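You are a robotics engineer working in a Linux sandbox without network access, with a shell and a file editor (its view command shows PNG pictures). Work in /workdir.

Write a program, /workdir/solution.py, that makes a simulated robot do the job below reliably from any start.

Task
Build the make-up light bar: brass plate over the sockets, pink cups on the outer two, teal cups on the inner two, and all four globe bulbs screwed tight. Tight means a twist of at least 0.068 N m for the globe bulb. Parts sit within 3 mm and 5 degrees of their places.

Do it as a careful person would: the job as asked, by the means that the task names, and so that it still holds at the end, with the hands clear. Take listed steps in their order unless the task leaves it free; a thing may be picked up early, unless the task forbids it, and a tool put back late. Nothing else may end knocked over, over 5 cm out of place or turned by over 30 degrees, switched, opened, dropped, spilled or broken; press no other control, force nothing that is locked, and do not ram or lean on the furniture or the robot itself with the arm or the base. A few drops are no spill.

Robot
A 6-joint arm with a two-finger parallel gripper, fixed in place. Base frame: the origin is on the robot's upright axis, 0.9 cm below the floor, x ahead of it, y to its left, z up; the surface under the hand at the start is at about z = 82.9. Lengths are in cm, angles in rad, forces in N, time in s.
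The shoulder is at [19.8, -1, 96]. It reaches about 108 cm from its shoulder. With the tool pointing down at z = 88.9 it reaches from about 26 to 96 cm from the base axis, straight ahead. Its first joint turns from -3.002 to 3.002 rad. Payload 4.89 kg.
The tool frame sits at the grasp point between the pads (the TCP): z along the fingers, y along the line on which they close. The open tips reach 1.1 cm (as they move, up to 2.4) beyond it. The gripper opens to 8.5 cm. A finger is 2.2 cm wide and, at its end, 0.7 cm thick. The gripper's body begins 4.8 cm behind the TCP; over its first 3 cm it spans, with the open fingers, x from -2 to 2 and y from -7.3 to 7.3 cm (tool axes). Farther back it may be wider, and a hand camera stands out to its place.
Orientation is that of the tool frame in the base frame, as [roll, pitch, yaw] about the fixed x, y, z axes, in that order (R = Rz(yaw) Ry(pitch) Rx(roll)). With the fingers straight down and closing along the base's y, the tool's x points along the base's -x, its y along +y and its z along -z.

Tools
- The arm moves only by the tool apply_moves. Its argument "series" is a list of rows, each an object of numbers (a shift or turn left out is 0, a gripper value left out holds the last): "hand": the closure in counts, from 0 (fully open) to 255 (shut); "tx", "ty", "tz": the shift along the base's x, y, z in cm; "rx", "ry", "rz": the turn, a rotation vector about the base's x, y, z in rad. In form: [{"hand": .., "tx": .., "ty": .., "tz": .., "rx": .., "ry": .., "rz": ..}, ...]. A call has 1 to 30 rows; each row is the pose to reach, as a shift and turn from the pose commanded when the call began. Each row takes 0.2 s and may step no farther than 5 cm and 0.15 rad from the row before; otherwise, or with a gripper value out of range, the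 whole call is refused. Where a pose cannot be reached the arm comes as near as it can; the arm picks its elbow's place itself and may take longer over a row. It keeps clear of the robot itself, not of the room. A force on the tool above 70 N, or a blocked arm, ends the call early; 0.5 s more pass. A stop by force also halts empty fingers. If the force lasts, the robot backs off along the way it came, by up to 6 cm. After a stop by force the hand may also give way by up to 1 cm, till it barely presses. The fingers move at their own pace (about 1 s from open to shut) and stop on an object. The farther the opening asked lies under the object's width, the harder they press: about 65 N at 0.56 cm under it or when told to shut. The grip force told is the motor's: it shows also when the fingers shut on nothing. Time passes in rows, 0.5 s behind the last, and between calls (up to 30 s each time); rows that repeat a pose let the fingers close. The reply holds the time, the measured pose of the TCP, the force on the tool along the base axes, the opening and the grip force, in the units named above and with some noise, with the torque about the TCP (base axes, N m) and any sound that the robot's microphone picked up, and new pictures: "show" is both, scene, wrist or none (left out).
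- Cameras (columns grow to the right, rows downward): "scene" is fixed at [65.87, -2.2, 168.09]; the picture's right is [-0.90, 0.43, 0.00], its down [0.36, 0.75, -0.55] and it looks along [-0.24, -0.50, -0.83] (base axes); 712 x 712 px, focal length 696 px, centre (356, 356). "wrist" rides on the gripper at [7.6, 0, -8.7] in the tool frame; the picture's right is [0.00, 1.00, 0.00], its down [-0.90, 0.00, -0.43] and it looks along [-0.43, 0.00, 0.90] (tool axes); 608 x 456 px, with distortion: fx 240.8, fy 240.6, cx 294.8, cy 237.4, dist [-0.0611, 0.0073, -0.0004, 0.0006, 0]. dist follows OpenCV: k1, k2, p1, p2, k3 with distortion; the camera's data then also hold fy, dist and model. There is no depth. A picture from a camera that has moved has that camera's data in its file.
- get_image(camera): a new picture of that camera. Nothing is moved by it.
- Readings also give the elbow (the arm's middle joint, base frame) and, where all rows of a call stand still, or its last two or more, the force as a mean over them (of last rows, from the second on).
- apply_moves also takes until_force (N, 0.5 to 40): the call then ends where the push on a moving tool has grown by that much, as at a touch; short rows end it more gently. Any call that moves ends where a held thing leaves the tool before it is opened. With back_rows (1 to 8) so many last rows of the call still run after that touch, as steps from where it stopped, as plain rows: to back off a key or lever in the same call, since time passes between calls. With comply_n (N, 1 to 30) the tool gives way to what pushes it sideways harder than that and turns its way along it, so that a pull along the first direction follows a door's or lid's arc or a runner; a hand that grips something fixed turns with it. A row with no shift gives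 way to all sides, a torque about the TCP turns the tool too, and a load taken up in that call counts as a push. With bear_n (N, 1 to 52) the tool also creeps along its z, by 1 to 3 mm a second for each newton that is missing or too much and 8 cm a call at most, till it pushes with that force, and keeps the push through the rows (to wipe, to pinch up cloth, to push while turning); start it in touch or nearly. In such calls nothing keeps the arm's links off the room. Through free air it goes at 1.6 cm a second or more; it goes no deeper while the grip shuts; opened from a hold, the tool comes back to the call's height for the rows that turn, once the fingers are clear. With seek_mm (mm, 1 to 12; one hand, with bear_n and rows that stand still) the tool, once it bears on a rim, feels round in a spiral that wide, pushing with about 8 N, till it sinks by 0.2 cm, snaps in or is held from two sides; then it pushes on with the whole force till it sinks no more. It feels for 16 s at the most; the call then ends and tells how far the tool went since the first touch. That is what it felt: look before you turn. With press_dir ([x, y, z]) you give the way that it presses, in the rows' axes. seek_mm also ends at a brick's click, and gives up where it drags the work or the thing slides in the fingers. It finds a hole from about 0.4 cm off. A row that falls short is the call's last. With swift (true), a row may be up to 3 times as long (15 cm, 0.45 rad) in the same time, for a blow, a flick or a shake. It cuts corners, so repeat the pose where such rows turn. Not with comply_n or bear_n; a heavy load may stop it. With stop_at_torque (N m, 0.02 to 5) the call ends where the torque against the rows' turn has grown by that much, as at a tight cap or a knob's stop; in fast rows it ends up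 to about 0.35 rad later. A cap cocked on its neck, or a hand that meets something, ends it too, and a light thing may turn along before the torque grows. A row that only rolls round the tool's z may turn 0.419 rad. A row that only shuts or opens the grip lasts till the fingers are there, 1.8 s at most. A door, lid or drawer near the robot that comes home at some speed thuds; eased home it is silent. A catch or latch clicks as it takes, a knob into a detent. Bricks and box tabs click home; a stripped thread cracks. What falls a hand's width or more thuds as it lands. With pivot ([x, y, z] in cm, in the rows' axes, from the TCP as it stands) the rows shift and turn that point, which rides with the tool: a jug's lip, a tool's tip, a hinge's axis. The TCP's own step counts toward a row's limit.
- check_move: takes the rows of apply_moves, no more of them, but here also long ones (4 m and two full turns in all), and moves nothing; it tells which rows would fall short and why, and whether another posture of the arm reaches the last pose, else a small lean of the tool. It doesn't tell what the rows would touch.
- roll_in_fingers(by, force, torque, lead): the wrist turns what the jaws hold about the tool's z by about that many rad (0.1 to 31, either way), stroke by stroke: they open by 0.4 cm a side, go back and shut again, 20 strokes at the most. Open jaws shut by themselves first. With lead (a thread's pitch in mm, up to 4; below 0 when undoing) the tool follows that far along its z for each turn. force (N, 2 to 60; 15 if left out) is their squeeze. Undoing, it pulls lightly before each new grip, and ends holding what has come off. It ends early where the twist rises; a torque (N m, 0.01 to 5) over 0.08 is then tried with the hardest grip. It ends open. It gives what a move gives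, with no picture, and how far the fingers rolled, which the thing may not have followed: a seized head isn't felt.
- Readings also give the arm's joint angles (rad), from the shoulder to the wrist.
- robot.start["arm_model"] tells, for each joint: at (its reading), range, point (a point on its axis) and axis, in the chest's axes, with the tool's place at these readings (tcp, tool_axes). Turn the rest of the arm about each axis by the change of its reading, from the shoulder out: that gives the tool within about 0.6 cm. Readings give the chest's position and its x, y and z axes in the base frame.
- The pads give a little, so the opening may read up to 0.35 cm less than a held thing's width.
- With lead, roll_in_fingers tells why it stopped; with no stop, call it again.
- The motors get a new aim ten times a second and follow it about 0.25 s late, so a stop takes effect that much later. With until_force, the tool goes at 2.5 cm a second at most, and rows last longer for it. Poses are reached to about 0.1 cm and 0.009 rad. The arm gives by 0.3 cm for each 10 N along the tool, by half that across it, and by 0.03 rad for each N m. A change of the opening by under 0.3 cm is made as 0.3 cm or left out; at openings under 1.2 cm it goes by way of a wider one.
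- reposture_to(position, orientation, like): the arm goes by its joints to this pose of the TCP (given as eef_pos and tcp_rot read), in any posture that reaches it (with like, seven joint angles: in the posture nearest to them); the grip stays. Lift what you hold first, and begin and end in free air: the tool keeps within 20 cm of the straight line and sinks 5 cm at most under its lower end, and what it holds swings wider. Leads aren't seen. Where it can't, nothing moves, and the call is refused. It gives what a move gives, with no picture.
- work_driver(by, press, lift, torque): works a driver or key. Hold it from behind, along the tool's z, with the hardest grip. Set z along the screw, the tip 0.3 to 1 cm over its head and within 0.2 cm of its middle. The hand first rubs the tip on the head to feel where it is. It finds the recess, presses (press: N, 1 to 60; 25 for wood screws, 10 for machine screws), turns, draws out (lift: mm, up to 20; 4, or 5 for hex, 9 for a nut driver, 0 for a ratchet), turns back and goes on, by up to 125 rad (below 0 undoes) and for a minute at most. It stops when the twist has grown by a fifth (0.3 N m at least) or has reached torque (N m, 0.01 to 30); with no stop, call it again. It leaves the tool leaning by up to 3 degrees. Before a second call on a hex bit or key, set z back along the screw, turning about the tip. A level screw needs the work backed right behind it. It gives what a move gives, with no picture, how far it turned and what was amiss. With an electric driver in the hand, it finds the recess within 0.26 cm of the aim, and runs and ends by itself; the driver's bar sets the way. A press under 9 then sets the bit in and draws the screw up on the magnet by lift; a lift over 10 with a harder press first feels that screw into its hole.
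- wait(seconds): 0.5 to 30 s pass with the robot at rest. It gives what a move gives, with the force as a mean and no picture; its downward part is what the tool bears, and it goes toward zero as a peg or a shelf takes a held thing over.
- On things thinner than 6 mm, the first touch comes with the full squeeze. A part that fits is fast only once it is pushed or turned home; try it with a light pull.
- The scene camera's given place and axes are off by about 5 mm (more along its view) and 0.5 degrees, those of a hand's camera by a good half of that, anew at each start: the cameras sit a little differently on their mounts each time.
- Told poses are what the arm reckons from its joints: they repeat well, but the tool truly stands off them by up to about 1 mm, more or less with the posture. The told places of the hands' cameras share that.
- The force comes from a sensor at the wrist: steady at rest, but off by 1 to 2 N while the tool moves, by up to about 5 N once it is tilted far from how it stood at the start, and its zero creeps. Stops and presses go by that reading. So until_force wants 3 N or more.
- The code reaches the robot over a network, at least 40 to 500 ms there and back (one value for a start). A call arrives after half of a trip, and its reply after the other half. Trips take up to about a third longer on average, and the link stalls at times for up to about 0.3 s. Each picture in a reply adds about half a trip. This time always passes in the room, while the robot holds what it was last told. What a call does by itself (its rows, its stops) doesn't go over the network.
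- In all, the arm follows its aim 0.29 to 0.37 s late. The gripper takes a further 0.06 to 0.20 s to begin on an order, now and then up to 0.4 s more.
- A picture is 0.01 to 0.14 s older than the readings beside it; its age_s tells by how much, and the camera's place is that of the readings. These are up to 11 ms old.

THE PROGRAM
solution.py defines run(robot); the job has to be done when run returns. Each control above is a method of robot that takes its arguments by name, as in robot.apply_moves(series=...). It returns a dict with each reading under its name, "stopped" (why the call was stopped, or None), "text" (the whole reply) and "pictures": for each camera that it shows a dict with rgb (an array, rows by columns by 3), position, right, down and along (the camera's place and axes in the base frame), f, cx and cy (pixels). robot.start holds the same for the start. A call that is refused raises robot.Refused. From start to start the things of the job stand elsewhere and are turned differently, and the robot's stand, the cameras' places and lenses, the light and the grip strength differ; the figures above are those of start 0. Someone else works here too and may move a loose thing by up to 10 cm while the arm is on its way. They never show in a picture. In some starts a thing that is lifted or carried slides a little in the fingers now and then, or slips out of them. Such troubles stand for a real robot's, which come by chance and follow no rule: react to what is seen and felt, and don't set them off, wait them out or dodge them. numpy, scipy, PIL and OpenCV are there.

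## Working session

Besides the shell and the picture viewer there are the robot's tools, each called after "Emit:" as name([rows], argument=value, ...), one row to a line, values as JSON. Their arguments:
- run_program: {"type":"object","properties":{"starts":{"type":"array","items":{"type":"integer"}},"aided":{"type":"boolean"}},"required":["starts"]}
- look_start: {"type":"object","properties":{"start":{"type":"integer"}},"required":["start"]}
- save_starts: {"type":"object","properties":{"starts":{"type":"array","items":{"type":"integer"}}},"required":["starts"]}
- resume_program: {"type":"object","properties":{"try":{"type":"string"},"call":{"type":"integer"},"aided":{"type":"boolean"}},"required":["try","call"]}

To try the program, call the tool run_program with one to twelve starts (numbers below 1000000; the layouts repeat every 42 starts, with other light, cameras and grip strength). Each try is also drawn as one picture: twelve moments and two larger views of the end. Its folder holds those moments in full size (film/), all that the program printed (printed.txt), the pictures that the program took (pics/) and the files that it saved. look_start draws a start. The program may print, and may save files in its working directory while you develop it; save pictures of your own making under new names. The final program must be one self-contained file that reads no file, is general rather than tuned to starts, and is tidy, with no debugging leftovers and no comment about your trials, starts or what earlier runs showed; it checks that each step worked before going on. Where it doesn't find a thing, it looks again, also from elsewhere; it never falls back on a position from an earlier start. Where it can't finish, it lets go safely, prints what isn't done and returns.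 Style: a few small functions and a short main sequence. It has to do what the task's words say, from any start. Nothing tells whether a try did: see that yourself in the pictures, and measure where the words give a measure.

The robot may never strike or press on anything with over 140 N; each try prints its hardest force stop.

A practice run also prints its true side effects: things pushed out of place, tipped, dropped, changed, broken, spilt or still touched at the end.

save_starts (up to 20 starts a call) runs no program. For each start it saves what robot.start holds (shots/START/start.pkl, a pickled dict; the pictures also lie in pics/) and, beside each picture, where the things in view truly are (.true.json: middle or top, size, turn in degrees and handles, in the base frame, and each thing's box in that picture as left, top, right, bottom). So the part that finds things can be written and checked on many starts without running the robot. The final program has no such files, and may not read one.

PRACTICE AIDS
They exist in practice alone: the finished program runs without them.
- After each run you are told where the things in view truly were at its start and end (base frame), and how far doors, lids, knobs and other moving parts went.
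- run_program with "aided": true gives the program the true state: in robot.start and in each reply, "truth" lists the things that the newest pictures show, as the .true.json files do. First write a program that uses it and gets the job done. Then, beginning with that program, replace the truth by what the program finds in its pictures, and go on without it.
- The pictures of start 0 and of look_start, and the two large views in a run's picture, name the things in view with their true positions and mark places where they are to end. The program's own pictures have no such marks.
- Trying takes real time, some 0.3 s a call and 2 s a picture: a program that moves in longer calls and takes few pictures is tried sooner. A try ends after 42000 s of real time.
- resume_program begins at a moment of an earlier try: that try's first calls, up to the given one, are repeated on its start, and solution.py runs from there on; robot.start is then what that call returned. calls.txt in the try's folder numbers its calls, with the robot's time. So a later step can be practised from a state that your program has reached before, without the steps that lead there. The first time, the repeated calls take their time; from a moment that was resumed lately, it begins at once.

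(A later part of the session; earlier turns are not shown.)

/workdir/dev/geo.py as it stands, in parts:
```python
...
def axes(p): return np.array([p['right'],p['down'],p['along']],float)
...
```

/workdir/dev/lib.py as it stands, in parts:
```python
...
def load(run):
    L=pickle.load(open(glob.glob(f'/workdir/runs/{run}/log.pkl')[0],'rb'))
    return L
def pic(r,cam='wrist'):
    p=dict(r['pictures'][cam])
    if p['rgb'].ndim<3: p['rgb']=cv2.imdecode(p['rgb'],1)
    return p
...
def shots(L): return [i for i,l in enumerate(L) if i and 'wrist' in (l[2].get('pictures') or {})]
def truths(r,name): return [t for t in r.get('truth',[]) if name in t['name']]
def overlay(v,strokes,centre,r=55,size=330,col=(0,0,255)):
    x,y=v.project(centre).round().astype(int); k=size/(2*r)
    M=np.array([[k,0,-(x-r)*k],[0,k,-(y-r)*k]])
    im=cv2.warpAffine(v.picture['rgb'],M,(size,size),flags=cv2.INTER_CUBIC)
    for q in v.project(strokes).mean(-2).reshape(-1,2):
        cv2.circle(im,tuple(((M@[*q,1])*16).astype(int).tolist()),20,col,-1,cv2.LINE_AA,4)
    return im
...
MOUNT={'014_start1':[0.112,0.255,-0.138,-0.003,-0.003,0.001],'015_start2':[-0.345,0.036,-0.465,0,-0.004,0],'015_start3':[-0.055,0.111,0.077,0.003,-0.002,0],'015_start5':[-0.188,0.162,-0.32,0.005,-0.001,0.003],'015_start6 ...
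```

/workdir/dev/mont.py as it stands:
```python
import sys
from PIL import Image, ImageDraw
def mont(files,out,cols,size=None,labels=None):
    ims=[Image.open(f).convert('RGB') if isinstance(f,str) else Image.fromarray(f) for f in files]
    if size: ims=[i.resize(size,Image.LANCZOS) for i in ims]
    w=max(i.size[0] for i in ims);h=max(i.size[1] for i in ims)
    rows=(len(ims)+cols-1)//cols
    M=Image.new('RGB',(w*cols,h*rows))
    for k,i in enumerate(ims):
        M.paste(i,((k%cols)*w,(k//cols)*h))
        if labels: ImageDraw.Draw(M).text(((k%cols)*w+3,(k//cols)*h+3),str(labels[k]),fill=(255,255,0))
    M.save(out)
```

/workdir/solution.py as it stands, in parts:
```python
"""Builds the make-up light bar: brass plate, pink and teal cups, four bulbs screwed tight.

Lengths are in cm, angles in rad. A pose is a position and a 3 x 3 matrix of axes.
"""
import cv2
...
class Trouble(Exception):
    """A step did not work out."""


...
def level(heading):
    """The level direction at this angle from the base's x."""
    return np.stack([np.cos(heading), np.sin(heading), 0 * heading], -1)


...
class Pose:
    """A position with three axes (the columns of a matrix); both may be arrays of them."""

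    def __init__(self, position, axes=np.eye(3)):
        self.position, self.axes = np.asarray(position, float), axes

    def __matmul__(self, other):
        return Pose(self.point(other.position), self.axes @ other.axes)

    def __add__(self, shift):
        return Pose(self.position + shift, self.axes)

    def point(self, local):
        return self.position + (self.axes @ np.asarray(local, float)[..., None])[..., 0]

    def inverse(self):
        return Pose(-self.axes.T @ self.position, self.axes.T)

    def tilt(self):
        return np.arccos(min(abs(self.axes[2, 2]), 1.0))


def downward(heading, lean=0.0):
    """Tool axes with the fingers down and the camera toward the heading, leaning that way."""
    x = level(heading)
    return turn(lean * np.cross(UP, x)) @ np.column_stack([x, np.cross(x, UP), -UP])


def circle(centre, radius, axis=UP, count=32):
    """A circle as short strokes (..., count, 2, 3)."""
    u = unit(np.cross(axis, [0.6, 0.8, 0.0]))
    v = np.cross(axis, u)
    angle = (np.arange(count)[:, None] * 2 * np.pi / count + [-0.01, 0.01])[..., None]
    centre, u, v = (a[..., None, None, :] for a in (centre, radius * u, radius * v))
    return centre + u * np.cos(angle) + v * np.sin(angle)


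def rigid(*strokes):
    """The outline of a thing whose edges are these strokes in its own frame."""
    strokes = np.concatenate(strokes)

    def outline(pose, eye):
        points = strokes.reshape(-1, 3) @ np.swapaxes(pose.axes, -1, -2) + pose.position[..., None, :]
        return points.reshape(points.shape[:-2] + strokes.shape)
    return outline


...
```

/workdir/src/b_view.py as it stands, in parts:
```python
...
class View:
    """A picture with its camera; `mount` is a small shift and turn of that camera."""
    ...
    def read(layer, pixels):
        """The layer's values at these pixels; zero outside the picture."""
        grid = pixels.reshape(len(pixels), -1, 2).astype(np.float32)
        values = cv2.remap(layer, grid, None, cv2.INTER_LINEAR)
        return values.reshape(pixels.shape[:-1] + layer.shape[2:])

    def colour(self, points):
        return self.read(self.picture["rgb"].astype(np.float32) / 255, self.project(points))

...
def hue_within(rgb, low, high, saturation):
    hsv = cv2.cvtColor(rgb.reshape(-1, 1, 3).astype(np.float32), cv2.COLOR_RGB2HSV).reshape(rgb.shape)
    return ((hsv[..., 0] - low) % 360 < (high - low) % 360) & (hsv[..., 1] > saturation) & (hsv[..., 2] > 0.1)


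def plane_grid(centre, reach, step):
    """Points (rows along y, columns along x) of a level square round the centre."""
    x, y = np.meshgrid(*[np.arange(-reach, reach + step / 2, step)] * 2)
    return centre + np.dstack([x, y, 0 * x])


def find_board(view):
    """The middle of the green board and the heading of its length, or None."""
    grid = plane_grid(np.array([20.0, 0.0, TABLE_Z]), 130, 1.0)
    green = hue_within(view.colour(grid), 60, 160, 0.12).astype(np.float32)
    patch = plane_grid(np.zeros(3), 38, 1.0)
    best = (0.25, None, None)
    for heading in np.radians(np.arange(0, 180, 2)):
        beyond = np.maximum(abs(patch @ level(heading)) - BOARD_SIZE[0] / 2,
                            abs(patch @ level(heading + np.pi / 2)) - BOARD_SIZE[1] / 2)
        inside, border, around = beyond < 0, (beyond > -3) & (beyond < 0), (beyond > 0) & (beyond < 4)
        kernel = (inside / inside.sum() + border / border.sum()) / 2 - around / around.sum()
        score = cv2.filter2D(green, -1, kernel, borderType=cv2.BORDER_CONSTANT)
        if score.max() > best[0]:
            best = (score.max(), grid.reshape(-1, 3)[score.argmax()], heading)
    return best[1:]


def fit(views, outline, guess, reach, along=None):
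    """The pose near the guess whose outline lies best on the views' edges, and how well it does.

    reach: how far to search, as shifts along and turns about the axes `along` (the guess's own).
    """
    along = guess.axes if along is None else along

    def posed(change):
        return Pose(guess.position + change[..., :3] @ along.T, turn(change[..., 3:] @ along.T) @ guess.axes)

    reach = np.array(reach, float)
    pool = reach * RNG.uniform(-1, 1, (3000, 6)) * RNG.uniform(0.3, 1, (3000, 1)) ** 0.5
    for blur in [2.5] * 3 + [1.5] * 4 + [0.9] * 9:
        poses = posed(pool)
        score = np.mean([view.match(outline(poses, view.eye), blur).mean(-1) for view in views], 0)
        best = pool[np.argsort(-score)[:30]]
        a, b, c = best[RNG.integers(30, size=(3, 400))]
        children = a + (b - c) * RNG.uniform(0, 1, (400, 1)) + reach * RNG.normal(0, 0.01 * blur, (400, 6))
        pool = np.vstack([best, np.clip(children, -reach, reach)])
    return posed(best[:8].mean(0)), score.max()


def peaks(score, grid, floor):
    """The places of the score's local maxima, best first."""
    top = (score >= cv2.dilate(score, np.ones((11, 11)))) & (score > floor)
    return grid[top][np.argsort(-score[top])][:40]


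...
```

```bash
cd /workdir; cp -r src src_v1; cat > src/a_head.py <<'E'
"""Builds the make-up light bar: brass plate, pink and teal cups, four bulbs screwed tight.

Lengths are in cm, angles in rad. A pose is a position and a 3 x 3 matrix of axes.
"""
from collections import namedtuple

import cv2
import numpy as np
from scipy.optimize import least_squares
from scipy.spatial.transform import Rotation

UP = np.array([0.0, 0.0, 1.0])
RNG = np.random.default_rng(0)

# The kit's nominal measures; heights count from the top of its board.
TABLE_Z, BOARD_SIZE, BOARD_THICK = 82.9, (55.0, 25.0), 1.2
PITCH, SOCKET_TOP, SOCKET_RADII = 8.5, 4.47, (0.65, 1.15)
PLATE_SIZE, PLATE_THICK, PLATE_SEAT, HOLE_RADIUS = (34.0, 5.6), 1.5, 2.5, 1.24
CUP_HEIGHT, CUP_RINGS = 2.0, ((0.0, 1.2), (0.0, 1.7), (1.1, 1.68), (1.7, 2.17))  # depth, radius
GLOBE_RADIUS, GLOBE_IN_HOLDER, STEM, STEM_RADIUS = 2.5, 5.8, 5.4, 0.62
THREAD, LEAD, TIGHT = 6 * np.pi, 0.254, 0.068


class Trouble(Exception):
    """A step did not work out."""


# ---------------------------------------------------------------- geometry

def unit(v):
    return v / np.linalg.norm(v, axis=-1, keepdims=True)


def level(heading):
    """The level direction at this angle from the base's x."""
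    return np.stack([np.cos(heading), np.sin(heading), 0 * heading], -1)


def bearing(v):
    return np.arctan2(v[1], v[0])


def turn(rotation_vector):
    return Rotation.from_rotvec(rotation_vector).as_matrix()


def wrap(angle):
    return (angle + np.pi) % (2 * np.pi) - np.pi


def apart(a, b):
    """The distance between points as seen from above."""
    return np.linalg.norm(np.subtract(a, b)[..., :2], axis=-1)


class Pose:
    """A position with three axes (the columns of a matrix); both may be arrays of them."""

    def __init__(self, position, axes=np.eye(3)):
        self.position, self.axes = np.asarray(position, float), axes

    def __matmul__(self, other):
        return Pose(self.point(other.position), self.axes @ other.axes)

    def __add__(self, shift):
        return Pose(self.position + shift, self.axes)

    def point(self, local):
        return self.position + (self.axes @ np.asarray(local, float)[..., None])[..., 0]

    def inverse(self):
        return Pose(-self.axes.T @ self.position, self.axes.T)

    def at_height(self, z):
        return self + (z - self.position[2]) * UP

    def heading(self):
        return bearing(self.axes[:, 0])

    def tilt(self):
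        return np.arccos(min(abs(self.axes[2, 2]), 1.0))


def downward(heading, lean=0.0):
    """Tool axes with the fingers down and the camera toward the heading, leaning that way."""
    x = level(heading)
    return turn(lean * np.cross(UP, x)) @ np.column_stack([x, np.cross(x, UP), -UP])


def circle(centre, radius, axis=UP, count=32):
    """A circle as short strokes (..., count, 2, 3)."""
    u = unit(np.cross(axis, [0.6, 0.8, 0.0]))
    v = np.cross(axis, u)
    angle = (np.arange(count)[:, None] * 2 * np.pi / count + [-0.01, 0.01])[..., None]
    centre, u, v = (a[..., None, None, :] for a in (centre, radius * u, radius * v))
    return centre + u * np.cos(angle) + v * np.sin(angle)


def line(start, end, count):
    return np.linspace(start, end, count)[:, None] + np.outer([-0.01, 0.01], unit(np.subtract(end, start)))


def rigid(*strokes):
    """The outline of a thing whose edges are these strokes in its own frame."""
    strokes = np.concatenate(strokes)

    def outline(pose, eye):
        points = strokes.reshape(-1, 3) @ np.swapaxes(pose.axes, -1, -2) + pose.position[..., None, :]
        return points.reshape(points.shape[:-2] + strokes.shape)
    return outline


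def globe_outline(pose, eye):
    ray = pose.position - eye
    shrink = 1 - GLOBE_RADIUS ** 2 / (ray * ray).sum(-1, keepdims=True)
    return circle(eye + ray * shrink, GLOBE_RADIUS * np.sqrt(shrink), unit(ray), 64)


ROW = np.outer(np.arange(4) - 1.5, [PITCH, 0, 0])
socket_outline = rigid(*(circle(0 * UP, r) for r in SOCKET_RADII))
cup_outline = rigid(*(circle(-depth * UP, r, count=24 if depth else 32) for depth, r in CUP_RINGS))
plate_outline = rigid(*(circle(hole, HOLE_RADIUS) for hole in ROW),
                      *(line([-16, y, 0], [16, y, 0], 24) for y in (-PLATE_SIZE[1] / 2, PLATE_SIZE[1] / 2)))
E
python - <<'E'
s=open('/workdir/src/b_view.py').read()
a=s.index('def find_board'); b=s.index('def fit(')
s=s[:a]+'''def best_slab(mask, grid, size, margin):
    """The level pose at which a rectangle of this size covers the mask best, and how well it does."""
    step = grid[0, 1, 0] - grid[0, 0, 0]
    patch = plane_grid(np.zeros(3), step * np.ceil((np.hypot(*size) / 2 + margin) / step), step)
    best = (None, 0.0)
    for heading in np.radians(np.arange(0, 180, 2)):
        beyond = np.maximum(abs(patch @ level(heading)) - size[0] / 2,
                            abs(patch @ level(heading + np.pi / 2)) - size[1] / 2)
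        inside, around = beyond < 0, (beyond > 0) & (beyond < margin)
        border = inside & (beyond > -0.75 * margin)
        kernel = (inside / inside.sum() + border / border.sum()) / 2 - around / around.sum()
        score = cv2.filter2D(mask.astype(np.float32), -1, kernel, borderType=cv2.BORDER_CONSTANT)
        if score.max() > best[1]:
            best = (Pose(grid.reshape(-1, 3)[score.argmax()], turn(heading * UP)), score.max())
    return best


def see_board(view):
    """The green board's middle and the way that it lies, or None."""
    grid = plane_grid(np.array([20.0, 0.0, TABLE_Z]), 130, 1.0)
    board, score = best_slab(hue_within(view.colour(grid), 60, 160, 0.12), grid, BOARD_SIZE, 4)
    return board if score > 0.25 else None


def tint_masks(rgb, green):
    """Where the colours are those of each part; the board's green serves as the white balance."""
    r, g, b = np.moveaxis(np.log((rgb + 0.02) / (green + 0.02)), -1, 0)
    red, blue, lit = r - g, b - g, rgb.max(-1) > 0.1
    glare = rgb.min(-1) > 0.85
    return {"teal": lit & (red < -0.2),
            "pink": lit & (red > 0.3) & (red < 1.0) & (blue > 0.14),
            "white": (g > 0.3) & (red > 0.03) & (red < 0.32) & (blue > 0.08),
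            "brass": (lit & (blue < -0.35)) + 0.5 * glare}


def spots(mask, grid, radius):
    """The middles of round patches of about this radius in the mask, the clearest first."""
    step = grid[0, 1, 0] - grid[0, 0, 0]
    out = apart(plane_grid(np.zeros(3), step * np.ceil(1.5 * radius / step), step), 0 * UP) / radius
    disc, around = (out > 0.4) & (out < 1), (out > 1.15) & (out < 1.5)
    kernel = disc / disc.sum() - around / around.sum()
    score = cv2.filter2D(mask.astype(np.float32), -1, kernel, borderType=cv2.BORDER_CONSTANT)
    return peaks(score, grid, 0.3)


'''+s[b:]
s=s.replace('''    pool = reach * RNG.uniform(-1, 1, (3000, 6)) * RNG.uniform(0.3, 1, (3000, 1)) ** 0.5
''','''    pool = reach * RNG.uniform(-1, 1, (3000, 6)) * RNG.uniform(0, 1, (3000, 1)) ** 0.5
''')
open('/workdir/src/b_view.py','w').write(s)
E
cd dev; cat > t12.py <<'E'
from lib import *
out=[]
for run in MOUNT:
    L=load(run); S=shots(L)
    r=L[S[0]][2]; v=View(pic(r))
    t0=time.time(); board=see_board(v); 
    base=[t for t in r['truth'] if 'plate' in t['name']][0]
    floor=base['centre'][2]-.75
    g=plane_grid(np.r_[board.position[:2],floor],12,.5); c=v.colour(g); green=np.median(c[hue_within(c,60,160,.12)],0)
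    print(run,green)
    for i in S:
        r=L[i][2]
        if r['eef_pos'][2]-floor<19: continue
        v=View(pic(r),np.array(MOUNT[run])); mid=np.r_[r['eef_pos'][:2],floor]
        res=[]
        for col,name,h,rad,up in (('pink','cup',1.2,2.1,.2),('teal','cup',1.2,2.1,.2),('white','globe',5.8,2.5,1.45)):
            grid=plane_grid(mid+h*UP,36,.3); m=tint_masks(v.colour(grid),green)[col]
            T=np.array([t['centre'] for t in r['truth'] if name in t['name']])
            res.append((col,[float(apart(T,p).min().round(1)) for p in spots(m,grid,rad)] if len(T) else None))
        grid=plane_grid(mid+1.5*UP,36,.4); t0=time.time()
        p,s=best_slab(tint_masks(v.colour(grid),green)['brass'],grid,PLATE_SIZE,1.5)
        T=truths(r,'plate')
        print(' ',i,res,'plate',round(s,2),(p.inverse().point(T[0]['centre']).round(1), round(np.degrees(wrap(2*(p.heading()-np.radians(T[0]['yaw'])))/2),1)) if T else None,round(time.time()-t0,2))
E
python t12.py
```

```text
014_start1 [0.401 0.463 0.299]
  2 [('pink', [2.3, 1.3, 17.1, 18.0, 64.0, 16.6, 16.4, 16.4]), ('teal', [0.1, 1.9, 61.9]), ('white', [27.9, 0.2, 0.3, 0.3, 10.1, 10.8, 18.8, 18.5, 18.6, 23.7, 24.0, 18.5, 5.9, 11.2, 15.6, 24.3, 6.0, 18.6, 13.3, 20.0, 18.7, 12.6, 17.9, 22.0])] plate 0.57 (array([ 0.2, -0. , -0.8]), np.float64(0.0)) 0.16
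  20 [('pink', [1.3, 1.4, 64.8, 2.8, 17.9, 64.9]), ('teal', [0.3, 0.8, 62.1]), ('white', [0.2, 0.3, 0.1, 0.1, 10.3, 24.0, 24.3, 18.1, 23.6, 17.9, 6.6, 6.6, 18.0, 18.0, 18.3, 10.3, 24.4, 12.3, 24.0, 10.4, 18.4, 17.7, 15.5, 17.7, 11.9, 11.1])] plate 0.51 (array([ 0.1, -0.3, -0.8]), np.float64(2.0)) 0.17
  47 [('pink', [0.7, 0.6, 11.6, 22.2, 33.9, 37.1, 34.6, 37.9, 31.8, 39.3, 14.6, 33.3, 33.2, 22.0, 25.1, 15.1, 24.5, 15.8, 20.3]), ('teal', [0.6, 0.3, 0.5]), ('white', [0.2, 6.2, 30.8, 37.3, 54.3, 17.4, 15.5, 5.3, 39.7, 56.0, 44.8, 13.3, 18.9, 42.1, 22.8])] plate 0.13 (array([-0. ,  0.6,  0.2]), np.float64(2.0)) 0.16
  76 [('pink', [36.0, 0.6, 11.5, 21.9, 27.9, 27.7, 37.3, 34.0, 38.1, 39.3, 34.7, 21.3, 32.9, 25.6, 16.1, 7.3, 18.6, 27.9, 26.1, 22.3]), ('teal', [0.4, 0.3]), ('white', [0.1, 37.0, 37.3, 6.2, 17.1, 56.4, 54.4, 5.6, 39.5, 44.9, 15.6, 13.1, 22.8, 18.5])] plate 0.13 (array([-0.6,  0.2,  0.2]), np.float64(0.0)) 0.16
015_start2 [0.522 0.574 0.397]
  2 [('pink', [1.2, 2.4]), ('teal', [0.2, 1.5, 61.4]), ('white', [0.2, 0.1, 0.3, 0.2, 10.8, 10.4, 18.3, 10.5, 6.4, 18.0, 6.2, 18.3, 22.8, 15.5, 13.5, 18.2, 17.9, 21.6, 24.2, 30.5, 25.9, 27.8])] plate 0.58 (array([-0.2,  0.1, -0.8]), np.float64(1.0)) 0.15
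  20 [('pink', [1.2, 2.5, 2.5]), ('teal', [0.2, 1.5, 61.2]), ('white', [0.5, 0.3, 0.6, 0.4, 10.3, 6.4, 17.9, 6.3, 0.4, 18.2, 10.2, 24.1, 24.1, 10.1, 18.1, 18.0, 29.5, 12.2, 15.5, 25.6, 18.1, 24.4])] plate 0.53 (array([-0.3,  0.2, -0.8]), np.float64(1.0)) 0.16
  48 [('pink', [0.5, 21.9, 12.9, 0.9, 17.1]), ('teal', [0.3, 0.4]), ('white', [0.2, 43.7, 38.4, 3.5, 3.9, 36.5, 23.3, 16.0])] plate 0.27 (array([-42.8,  43.5,   0.2]), np.float64(13.0)) 0.16
  77 [('pink', [0.6, 13.0, 21.0, 16.1]), ('teal', [0.3, 0.5]), ('white', [43.3, 0.6, 38.6, 3.2, 3.8, 36.3, 23.3, 16.3])] plate 0.35 (array([ 44.4, -42. ,   0.2]), np.float64(11.0)) 0.16
  109 [('pink', [21.9, 22.2, 13.7, 16.0, 36.7]), ('teal', [0.3, 0.5]), ('white', [0.2, 43.5, 38.6, 4.1, 36.5, 4.2, 23.3, 15.4, 16.5])] plate 0.34 (array([ 44.7, -42. ,   0.2]), np.float64(11.0)) 0.16
  139 [('pink', [21.0, 15.2, 15.3, 18.7]), ('teal', [0.6]), ('white', [0.1, 43.5, 38.6, 4.2, 36.6, 36.6, 3.9, 23.3, 15.4, 16.1, 18.8])] plate 0.33 (array([ 44.4, -42. ,   0.2]), np.float64(11.0)) 0.16
  171 [('pink', [0.9, 0.6]), ('teal', [0.5, 0.4, 24.0]), ('white', [0.2, 0.4, 0.2, 0.4, 8.0, 11.8, 23.5, 17.4, 23.6, 8.2, 15.9, 17.9, 11.2])] plate 0.55 (array([0. , 0.2, 0.2]), np.float64(-1.0)) 0.16
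  200 [('pink', [0.4, 0.3]), ('teal', [0.4, 0.4, 24.3]), ('white', [0.2, 0.3, 0.3, 2.2, 7.7, 7.3, 17.6, 15.6, 23.2, 23.6, 12.5, 17.4, 13.3, 17.6, 14.0, 23.6, 25.2])] plate 0.54 (array([ 0.5, -0. ,  0.2]), np.float64(1.0)) 0.15
  263 [('pink', [0.5, 0.3, 0.4, 44.7, 44.4, 44.4, 44.6]), ('teal', [0.3, 24.0, 23.7]), ('white', [0.3, 0.7, 2.1, 0.3, 0.2, 7.8, 7.2, 12.7, 19.5, 15.6, 23.5, 17.2, 25.3, 19.4, 19.1, 25.5])] plate 0.52 (array([0.6, 0. , 0.2]), np.float64(1.0)) 0.15
  292 [('pink', [0.5, 0.3, 44.4, 44.5]), ('teal', [23.8, 0.2]), ('white', [1.3, 0.3, 0.9, 2.2, 13.4, 24.0, 7.3, 28.7, 15.6, 23.5, 17.5, 12.9, 21.5, 26.9, 25.9, 29.2, 29.3, 25.5])] plate 0.48 (array([ 0.5, -0.1,  0.2]), np.float64(1.0)) 0.16
  320 [('pink', [0.4, 0.2]), ('teal', [23.7]), ('white', [0.9, 2.0, 1.8, 0.2, 22.8, 22.8, 36.7, 38.4, 36.6, 36.7, 27.3, 39.0, 24.1, 31.8, 40.5])] plate 0.32 (array([3.3, 0.1, 0.2]), np.float64(1.0)) 0.16
015_start3 [0.419 0.483 0.35 ]
  2 [('pink', [1.3, 1.0, 2.8]), ('teal', [0.2, 1.5, 61.4]), ('white', [0.4, 0.1, 0.1, 0.2, 10.7, 10.7, 12.9, 18.2, 18.3, 6.6, 18.1, 6.1, 18.1, 24.0, 23.6, 11.3, 17.6, 18.4, 18.0, 25.4, 25.1])] plate 0.56 (array([ 0.3,  0.1, -0.8]), np.float64(-1.0)) 0.16
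  20 [('pink', [1.0, 2.5]), ('teal', [0.2, 1.5, 61.3]), ('white', [0.4, 0.1, 0.0, 0.2, 10.0, 12.5, 6.6, 18.1, 18.0, 6.5, 17.8, 18.0, 24.4, 24.3, 17.8, 17.7, 25.7, 12.1])] plate 0.59 (array([-0. , -0.2, -0.8]), np.float64(1.0)) 0.16
  48 [('pink', [0.6, 0.9, 0.5, 22.2]), ('teal', [0.4, 0.4]), ('white', [17.7, 0.3, 40.9, 36.7, 36.7, 4.6, 15.6, 4.1, 12.7, 49.6, 19.2, 23.3])] plate 0.39 (array([ 60.4, -35. ,   0.2]), np.float64(-1.0)) 0.16
  77 [('pink', [0.7, 21.3, 22.7]), ('teal', [0.4, 0.4]), ('white', [17.7, 0.3, 40.9, 49.8, 4.6, 36.7, 15.5, 4.2, 12.7, 19.3, 23.2])] plate 0.34 (array([ 53.5, -33.1,   0.2]), np.float64(-3.0)) 0.15
015_start5 [0.42  0.486 0.315]
  2 [('pink', [1.5]), ('teal', [0.3, 0.1, 0.3, 62.0]), ('white', [0.2, 0.2, 0.1, 0.1, 10.4, 12.0, 17.7, 18.2, 18.1, 18.2, 18.3, 6.1, 6.3, 10.5, 10.1, 23.6, 18.2, 24.1, 17.0, 24.5, 18.4, 17.5, 18.1, 25.0])] plate 0.54 (array([ 1.8, -0.3, -0.8]), np.float64(0.0)) 0.15
  4 [('pink', [1.7]), ('teal', [0.1, 2.1, 61.1]), ('white', [0.5, 11.7, 0.9, 8.8, 18.6, 11.7, 19.2, 12.1, 0.4, 0.1, 3.2, 18.9, 3.8, 29.0])] plate 0.46 (array([ 0.1, -0.9, -0.8]), np.float64(2.0)) 0.16
  20 [('pink', [1.5]), ('teal', [0.3, 0.3, 62.0]), ('white', [0.2, 0.1, 0.3, 0.2, 10.4, 18.1, 18.3, 6.5, 18.3, 6.6, 23.6, 23.8, 10.5, 10.2, 10.1, 17.5, 18.2, 13.0, 15.5, 17.6, 24.6])] plate 0.48 (array([ 0.2, -0.3, -0.8]), np.float64(0.0)) 0.16
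  47 [('pink', [0.9, 19.8, 11.5, 26.1, 0.7]), ('teal', [0.7, 0.4]), ('white', [0.2, 5.9, 5.5, 39.5, 20.5, 45.5, 37.6, 15.5, 18.3, 13.2, 22.3, 0.9, 15.4, 41.1])] plate 0.32 (array([ 59.9, -28.8,   0.2]), np.float64(-6.0)) 0.15
  75 [('pink', [12.3, 0.7, 26.0, 17.7, 22.5, 35.2, 35.2]), ('teal', [0.4, 0.6, 0.4]), ('white', [18.5, 0.3, 37.1, 20.8, 6.2, 45.6, 39.3, 22.5, 6.0, 13.1, 15.8, 0.9, 1.0, 17.8, 41.1])] plate 0.27 (array([ 56.1, -24.7,   0.2]), np.float64(-10.0)) 0.16
  104 [('pink', [13.0, 25.7, 0.7, 17.5, 22.5]), ('teal', [0.7, 0.4]), ('white', [18.4, 0.4, 37.1, 20.7, 6.2, 45.7, 22.5, 6.1, 13.3, 39.5, 0.9, 17.8, 16.4, 41.1])] plate 0.26 (array([ 51.2, -26.9,   0.2]), np.float64(-8.0)) 0.16
  132 [('pink', [14.5, 26.0, 19.2, 0.6, 24.2]), ('teal', [0.7]), ('white', [18.3, 0.3, 6.2, 20.4, 20.4, 45.7, 37.1, 5.8, 39.6, 15.5, 13.2, 22.5, 1.1])] plate 0.26 (array([ 56.1, -24.7,   0.2]), np.float64(-10.0)) 0.15
  164 [('pink', [0.9, 1.0, 44.3]), ('teal', [0.6, 0.6, 24.3]), ('white', [0.0, 0.0, 0.2, 0.2, 0.1, 11.3, 16.6, 11.5, 19.4, 23.2, 23.4, 7.6, 7.8, 8.8, 17.1, 17.6, 15.3, 24.8])] plate 0.42 (array([-0. , -0.2,  0.2]), np.float64(0.0)) 0.16
  193 [('pink', [1.0, 44.5, 44.1, 0.2]), ('teal', [0.7, 0.4, 23.5, 23.7]), ('white', [0.1, 0.2, 0.1, 1.8, 7.8, 5.0, 17.3, 7.2, 11.6, 16.3, 23.1, 23.3, 17.0, 15.3, 24.9, 13.3])] plate 0.48 (array([-0.4,  0.1,  0.2]), np.float64(0.0)) 0.15
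  256 [('pink', [1.0, 0.4, 44.2]), ('teal', [0.6, 24.0]), ('white', [0.1, 0.1, 16.3, 0.5, 1.8, 11.2, 7.9, 6.9, 23.1, 18.7, 24.6, 17.1, 24.9, 8.9, 18.6])] plate 0.43 (array([-0. ,  0.2,  0.2]), np.float64(0.0)) 0.15
  285 [('pink', [1.0, 44.5, 0.7]), ('teal', [23.3, 0.1, 0.1]), ('white', [0.1, 0.9, 1.8, 0.9, 13.8, 23.4, 16.3, 11.6, 7.2, 28.1, 23.1, 17.0, 15.1, 25.9, 26.5, 24.8])] plate 0.42 (array([-0.4,  0.2,  0.2]), np.float64(0.0)) 0.16
  313 [('pink', [0.4, 0.6]), ('teal', [23.2]), ('white', [0.6, 0.4, 0.5, 1.7, 1.9, 22.6, 22.5, 23.9, 26.4, 38.2, 35.8, 31.1, 35.9, 38.6, 9.7, 11.0])] plate 0.38 (array([ 1.8, -0.2,  0.2]), np.float64(0.0)) 0.16
015_start6 [0.359 0.422 0.269]
  2 [('pink', [1.3, 2.5, 18.8, 45.6]), ('teal', [0.3, 1.4, 60.9]), ('white', [0.0, 0.3, 0.3, 9.8, 0.3, 29.3, 11.0, 18.7, 18.7, 18.8, 11.2, 5.7, 18.7, 23.9, 18.5, 19.0, 5.1, 15.6, 23.2, 12.3, 18.0, 12.7, 18.1])] plate 0.51 (array([14.9, -0.1, -0.8]), np.float64(0.0)) 0.16
  20 [('pink', [2.6, 1.3, 1.2, 64.5, 62.2]), ('teal', [0.2, 0.1, 61.9, 62.2, 61.2]), ('white', [0.3, 0.1, 0.1, 0.0, 10.3, 18.2, 24.5, 23.4, 17.9, 6.2, 18.3, 10.3, 18.3, 18.1, 6.2, 24.5, 11.9, 10.3, 24.3, 11.4, 18.1, 17.8, 17.8, 13.2])] plate 0.49 (array([ 0.1, -0.4, -0.8]), np.float64(2.0)) 0.16
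  47 [('pink', [0.8, 22.2, 12.3, 0.6, 25.3]), ('teal', [0.5, 0.4]), ('white', [18.5, 0.4, 37.3, 37.0, 6.2, 15.8, 39.4, 44.5, 50.7, 13.3, 6.0, 22.7, 53.6, 14.3])] plate 0.31 (array([-51.2,  26.4,   0.2]), np.float64(-8.0)) 0.16
  75 [('pink', [0.7, 12.0, 22.5, 26.2, 26.0, 27.7]), ('teal', [0.5, 0.4]), ('white', [18.5, 0.4, 37.4, 39.4, 6.2, 15.6, 13.3, 50.7, 44.5, 6.0, 53.1, 53.9, 22.9, 13.6, 17.6])] plate 0.28 (array([-50.2,  28.5,   0.2]), np.float64(-6.0)) 0.16
  104 [('pink', [12.7, 0.4, 22.7, 23.5, 31.1, 10.8, 26.1, 17.6]), ('teal', [0.5, 0.4]), ('white', [0.1, 18.7, 6.1, 37.3, 39.3, 13.3, 15.7, 44.7, 50.7, 5.9, 22.7, 55.5, 54.2])] plate 0.29 (array([-50.2,  28.5,   0.2]), np.float64(-6.0)) 0.16
  132 [('pink', [14.1, 23.9, 0.4, 11.0, 27.8, 22.0]), ('teal', [0.5]), ('white', [0.1, 50.7, 5.9, 39.4, 37.1, 44.7, 5.3, 13.3, 15.5, 22.7])] plate 0.28 (array([-50.2,  28.5,   0.2]), np.float64(-6.0)) 0.16
  163 [('pink', [0.9, 0.9, 35.5, 33.0, 45.1, 40.2, 45.1, 33.5, 33.1]), ('teal', [0.4, 0.3, 24.2]), ('white', [0.1, 0.2, 0.2, 0.2, 16.6, 24.0, 19.5, 11.6, 7.0, 10.8, 17.2, 24.0, 24.1, 8.7, 24.9, 18.4, 6.8, 6.6])] plate 0.41 (array([-0.5, -0.1,  0.2]), np.float64(2.0)) 0.16
  192 [('pink', [0.9, 0.5, 40.2, 40.0, 34.0, 45.1, 38.0, 33.5, 32.6]), ('teal', [0.4, 0.7, 24.3]), ('white', [0.1, 0.2, 0.2, 2.1, 24.0, 5.1, 11.5, 7.7, 15.5, 23.9, 23.7, 7.1, 17.7, 17.3, 8.8, 24.7, 17.2])] plate 0.45 (array([-0.5, -0. ,  0.2]), np.float64(2.0)) 0.16
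  255 [('pink', [0.9, 0.5, 37.7, 44.9, 34.8, 33.6, 40.5, 33.2]), ('teal', [0.7, 24.3]), ('white', [0.2, 0.2, 0.8, 2.0, 24.3, 12.2, 7.7, 15.3, 23.9, 17.8, 3.4, 3.5, 7.2, 19.1, 25.2, 24.9, 17.9])] plate 0.45 (array([-0.5,  0. ,  0.2]), np.float64(2.0)) 0.16
  284 [('pink', [0.9, 0.5, 38.1, 45.1, 45.1, 34.0, 34.2, 37.8]), ('teal', [24.3]), ('white', [0.2, 0.8, 0.6, 2.0, 24.0, 16.1, 11.6, 13.9, 3.4, 23.9, 7.1, 17.8, 29.0, 24.0, 9.3, 23.9, 21.9])] plate 0.39 (array([-0.5,  0. ,  0.2]), np.float64(2.0)) 0.16
  312 [('pink', [0.3, 0.4, 29.1, 33.7, 25.8, 26.1]), ('teal', [23.0]), ('white', [0.6, 0.5, 0.6, 1.9, 1.9, 10.5, 22.8, 23.3, 42.7, 39.0, 27.1, 36.5, 30.3, 32.0, 36.5, 24.5, 26.9])] plate 0.27 (array([-0.2, -0. ,  0.2]), np.float64(0.0)) 0.17
015_start8 [0.479 0.547 0.395]
  2 [('pink', [0.5, 0.8, 1.0, 1.2]), ('teal', [0.3, 0.6, 61.9, 60.7]), ('white', [0.1, 0.3, 0.5, 0.3, 10.6, 18.4, 28.1, 10.8, 6.2, 25.5, 6.3, 10.9, 24.5, 15.4, 18.2, 23.4, 18.5, 17.7])] plate 0.6 (array([ 0.1,  0.3, -0.8]), np.float64(1.0)) 0.16
  20 [('pink', [1.3, 1.4, 45.7]), ('teal', [0.4, 0.4, 62.1]), ('white', [0.1, 0.3, 0.3, 0.1, 18.1, 10.3, 10.6, 6.7, 25.0, 24.2, 6.8, 10.3, 17.8, 10.4, 24.2, 17.6, 11.4, 15.6, 19.0, 18.3, 13.3])] plate 0.58 (array([-0.1,  0.3, -0.8]), np.float64(1.0)) 0.16
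  48 [('pink', [0.3, 0.7, 23.2, 12.5, 23.2, 25.3]), ('teal', [0.7, 0.7]), ('white', [0.3, 18.7, 21.4, 4.2, 4.5, 36.6, 40.9, 40.9, 36.8, 30.8, 41.3, 15.5, 15.7, 23.4, 13.5])] plate 0.15 (array([ 6.5, 13.4,  0.2]), np.float64(69.0)) 0.17
  77 [('pink', [0.7, 12.5, 25.3, 25.8]), ('teal', [0.7, 0.7]), ('white', [0.3, 18.8, 21.4, 36.6, 4.2, 4.7, 36.5, 41.2, 40.4, 15.9, 13.1, 23.2, 32.4])] plate 0.16 (array([ 8.7, 13.6,  0.2]), np.float64(69.0)) 0.16
  107 [('pink', [13.0, 1.2, 1.0, 25.7, 25.5, 25.5, 15.4]), ('teal', [0.7, 0.8]), ('white', [0.3, 18.7, 21.4, 40.9, 36.7, 4.4, 4.7, 41.1, 36.8, 15.3, 23.4, 13.1, 13.6])] plate 0.14 (array([ 8.6, 13.6,  0.2]), np.float64(69.0)) 0.16
  136 [('pink', [15.2, 1.2, 25.4, 25.6, 18.4]), ('teal', [0.7]), ('white', [0.3, 18.7, 36.6, 36.8, 21.3, 4.7, 4.5, 41.3, 41.2, 15.8, 13.0, 23.1, 32.8])] plate 0.14 (array([ 9. , 13.7,  0.2]), np.float64(69.0)) 0.16
  168 [('pink', [1.1, 1.1, 34.3, 50.7]), ('teal', [0.5, 0.7, 24.5]), ('white', [0.2, 0.2, 0.2, 0.1, 16.1, 7.8, 10.8, 24.8, 23.9, 11.8, 23.4, 17.0, 20.5, 19.4, 8.6, 18.3, 15.6, 25.0])] plate 0.49 (array([0.4, 0. , 0.2]), np.float64(1.0)) 0.17
  197 [('pink', [0.7, 0.9]), ('teal', [0.6, 0.6, 24.5]), ('white', [0.1, 0.1, 0.1, 2.4, 16.7, 11.4, 24.8, 7.3, 4.8, 23.5, 6.8, 17.4, 23.7, 9.3, 17.1, 23.0, 13.5, 25.1])] plate 0.51 (array([0.3, 0. , 0.2]), np.float64(1.0)) 0.16
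  260 [('pink', [1.3, 0.6]), ('teal', [0.6, 24.4]), ('white', [0.5, 0.2, 0.7, 2.1, 7.7, 24.6, 23.5, 19.1, 7.0, 12.7, 24.8, 17.5, 15.7, 12.9, 14.9, 17.9, 23.6])] plate 0.46 (array([ 0.8, -0. ,  0.2]), np.float64(1.0)) 0.16
  289 [('pink', [1.2, 0.7]), ('teal', [24.5]), ('white', [0.2, 1.1, 0.9, 2.3, 16.3, 11.8, 13.8, 24.8, 23.7, 6.8, 17.4, 28.6, 23.6, 15.2, 4.6, 25.6, 21.3, 21.5, 27.0])] plate 0.47 (array([0.5, 0. , 0.2]), np.float64(1.0)) 0.16
  318 [('pink', [0.4, 0.6, 12.7, 12.7]), ('teal', [24.0]), ('white', [0.4, 0.7, 0.7, 1.8, 2.1, 2.2, 1.9, 33.8, 22.8, 22.9, 32.1, 40.6, 39.2, 27.1, 36.4, 36.2, 26.6, 23.7])] plate 0.45 (array([-5.6,  0.1,  0.2]), np.float64(1.0)) 0.16
```

```bash
cd /workdir/dev; cat > t13.py <<'E'
from lib import *
R={'cup':[[],[]],'globe':[[],[]]}; bad=[]
for run in MOUNT:
    L=load(run); S=shots(L)
    r=L[S[0]][2]; v=View(pic(r))
    board=see_board(v); 
    base=[t for t in r['truth'] if 'plate' in t['name']][0]
    floor=base['centre'][2]-.75
    kit=Pose(np.r_[base['centre'][:2],floor],turn(np.radians(base['yaw']+180)*UP))
    g=plane_grid(np.r_[board.position[:2],floor],12,.5); c=v.colour(g); green=np.median(c[hue_within(c,60,160,.12)],0)
    n=0
    for i in S:
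        r=L[i][2]
        if r['eef_pos'][2]-floor<19: continue
        n+=1
        if n in (5,6,9): continue
        v=View(pic(r),np.array(MOUNT[run])); mid=np.r_[r['eef_pos'][:2],floor]
        for col,name,h,rad,up,outline,reach in (('pink','cup',1.2,2.1,.8,cup_outline,(1.2,1.2,1.2,.6,.6,0)),('teal','cup',1.2,2.1,.8,cup_outline,(1.2,1.2,1.2,.6,.6,0)),('white','globe',5.8,2.5,0,globe_outline,(1,1,.8,0,0,0)),('white','globe',2,2.5,0,globe_outline,(1,1,.8,0,0,0))):
            grid=plane_grid(mid+h*UP,24,.3); m=tint_masks(v.colour(grid),green)[col]
            T=np.array([t['centre'] for t in r['truth'] if name in t['name']]).reshape(-1,3)
            for p in spots(m,grid,rad)[:8]:
                k=kit.inverse().point(p)
                if abs(k[0]-9.7)>40 or abs(k[1])>25: continue
                pose,q=fit([v],outline,Pose(p+up*UP),reach)
                if name=='cup': pts=pose.point(circle(0*UP,1.45).mean(1))
                else: pts=pose.position+np.concatenate([circle(0*UP,rr,unit(pose.position-v.eye)).mean(1) for rr in (1,2)])
                f=tint_masks(v.colour(pts[None]),green)[col].mean()
                d=np.linalg.norm(T+(1 if name=='cup' else 1.45)*UP-pose.position,axis=1).min() if len(T) else 99
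                R[name][int(d<1.6)].append((q,f,d,*k[:2],h))
                if (d<1.6)!=(q*f>.6) and (d>1.6 or name=='globe' and h>3 and k[1]<0 or name=='cup' and k[0]>20): bad.append((round(q*f,2),name,d<1.6,overlay(v,outline(pose,v.eye),pose.position,40,150)))
for n in R:
    for t in (0,1):
        a=np.array(R[n][t]); print(n,t,len(a),'q',np.percentile(a[:,0],[0,10,50,90,100]),'q*f',np.percentile(a[:,0]*a[:,1],[0,10,50,90,100]))
print(len(bad))
bad=bad[::max(1,len(bad)//50+1)]
mont([b[3] for b in bad],'m1.png',10,labels=[f'{b[0]} {b[1]} {b[2]}' for b in bad])
E
time python t13.py
```

```text
cup 0 68 q [0.302 0.376 0.457 0.855 0.898] q*f [0.    0.065 0.2   0.689 0.898]
cup 1 62 q [0.879 0.908 1.003 1.161 1.178] q*f [0.    0.    0.651 1.003 1.161]
globe 0 496 q [0.271 0.4   0.554 0.963 1.151] q*f [0.037 0.29  0.496 0.957 1.031]
globe 1 93 q [0.954 1.129 1.355 1.454 1.497] q*f [0.85  1.091 1.344 1.451 1.497]
215
real	1m42.985s
user	1m42.714s
sys	0m0.784s
```

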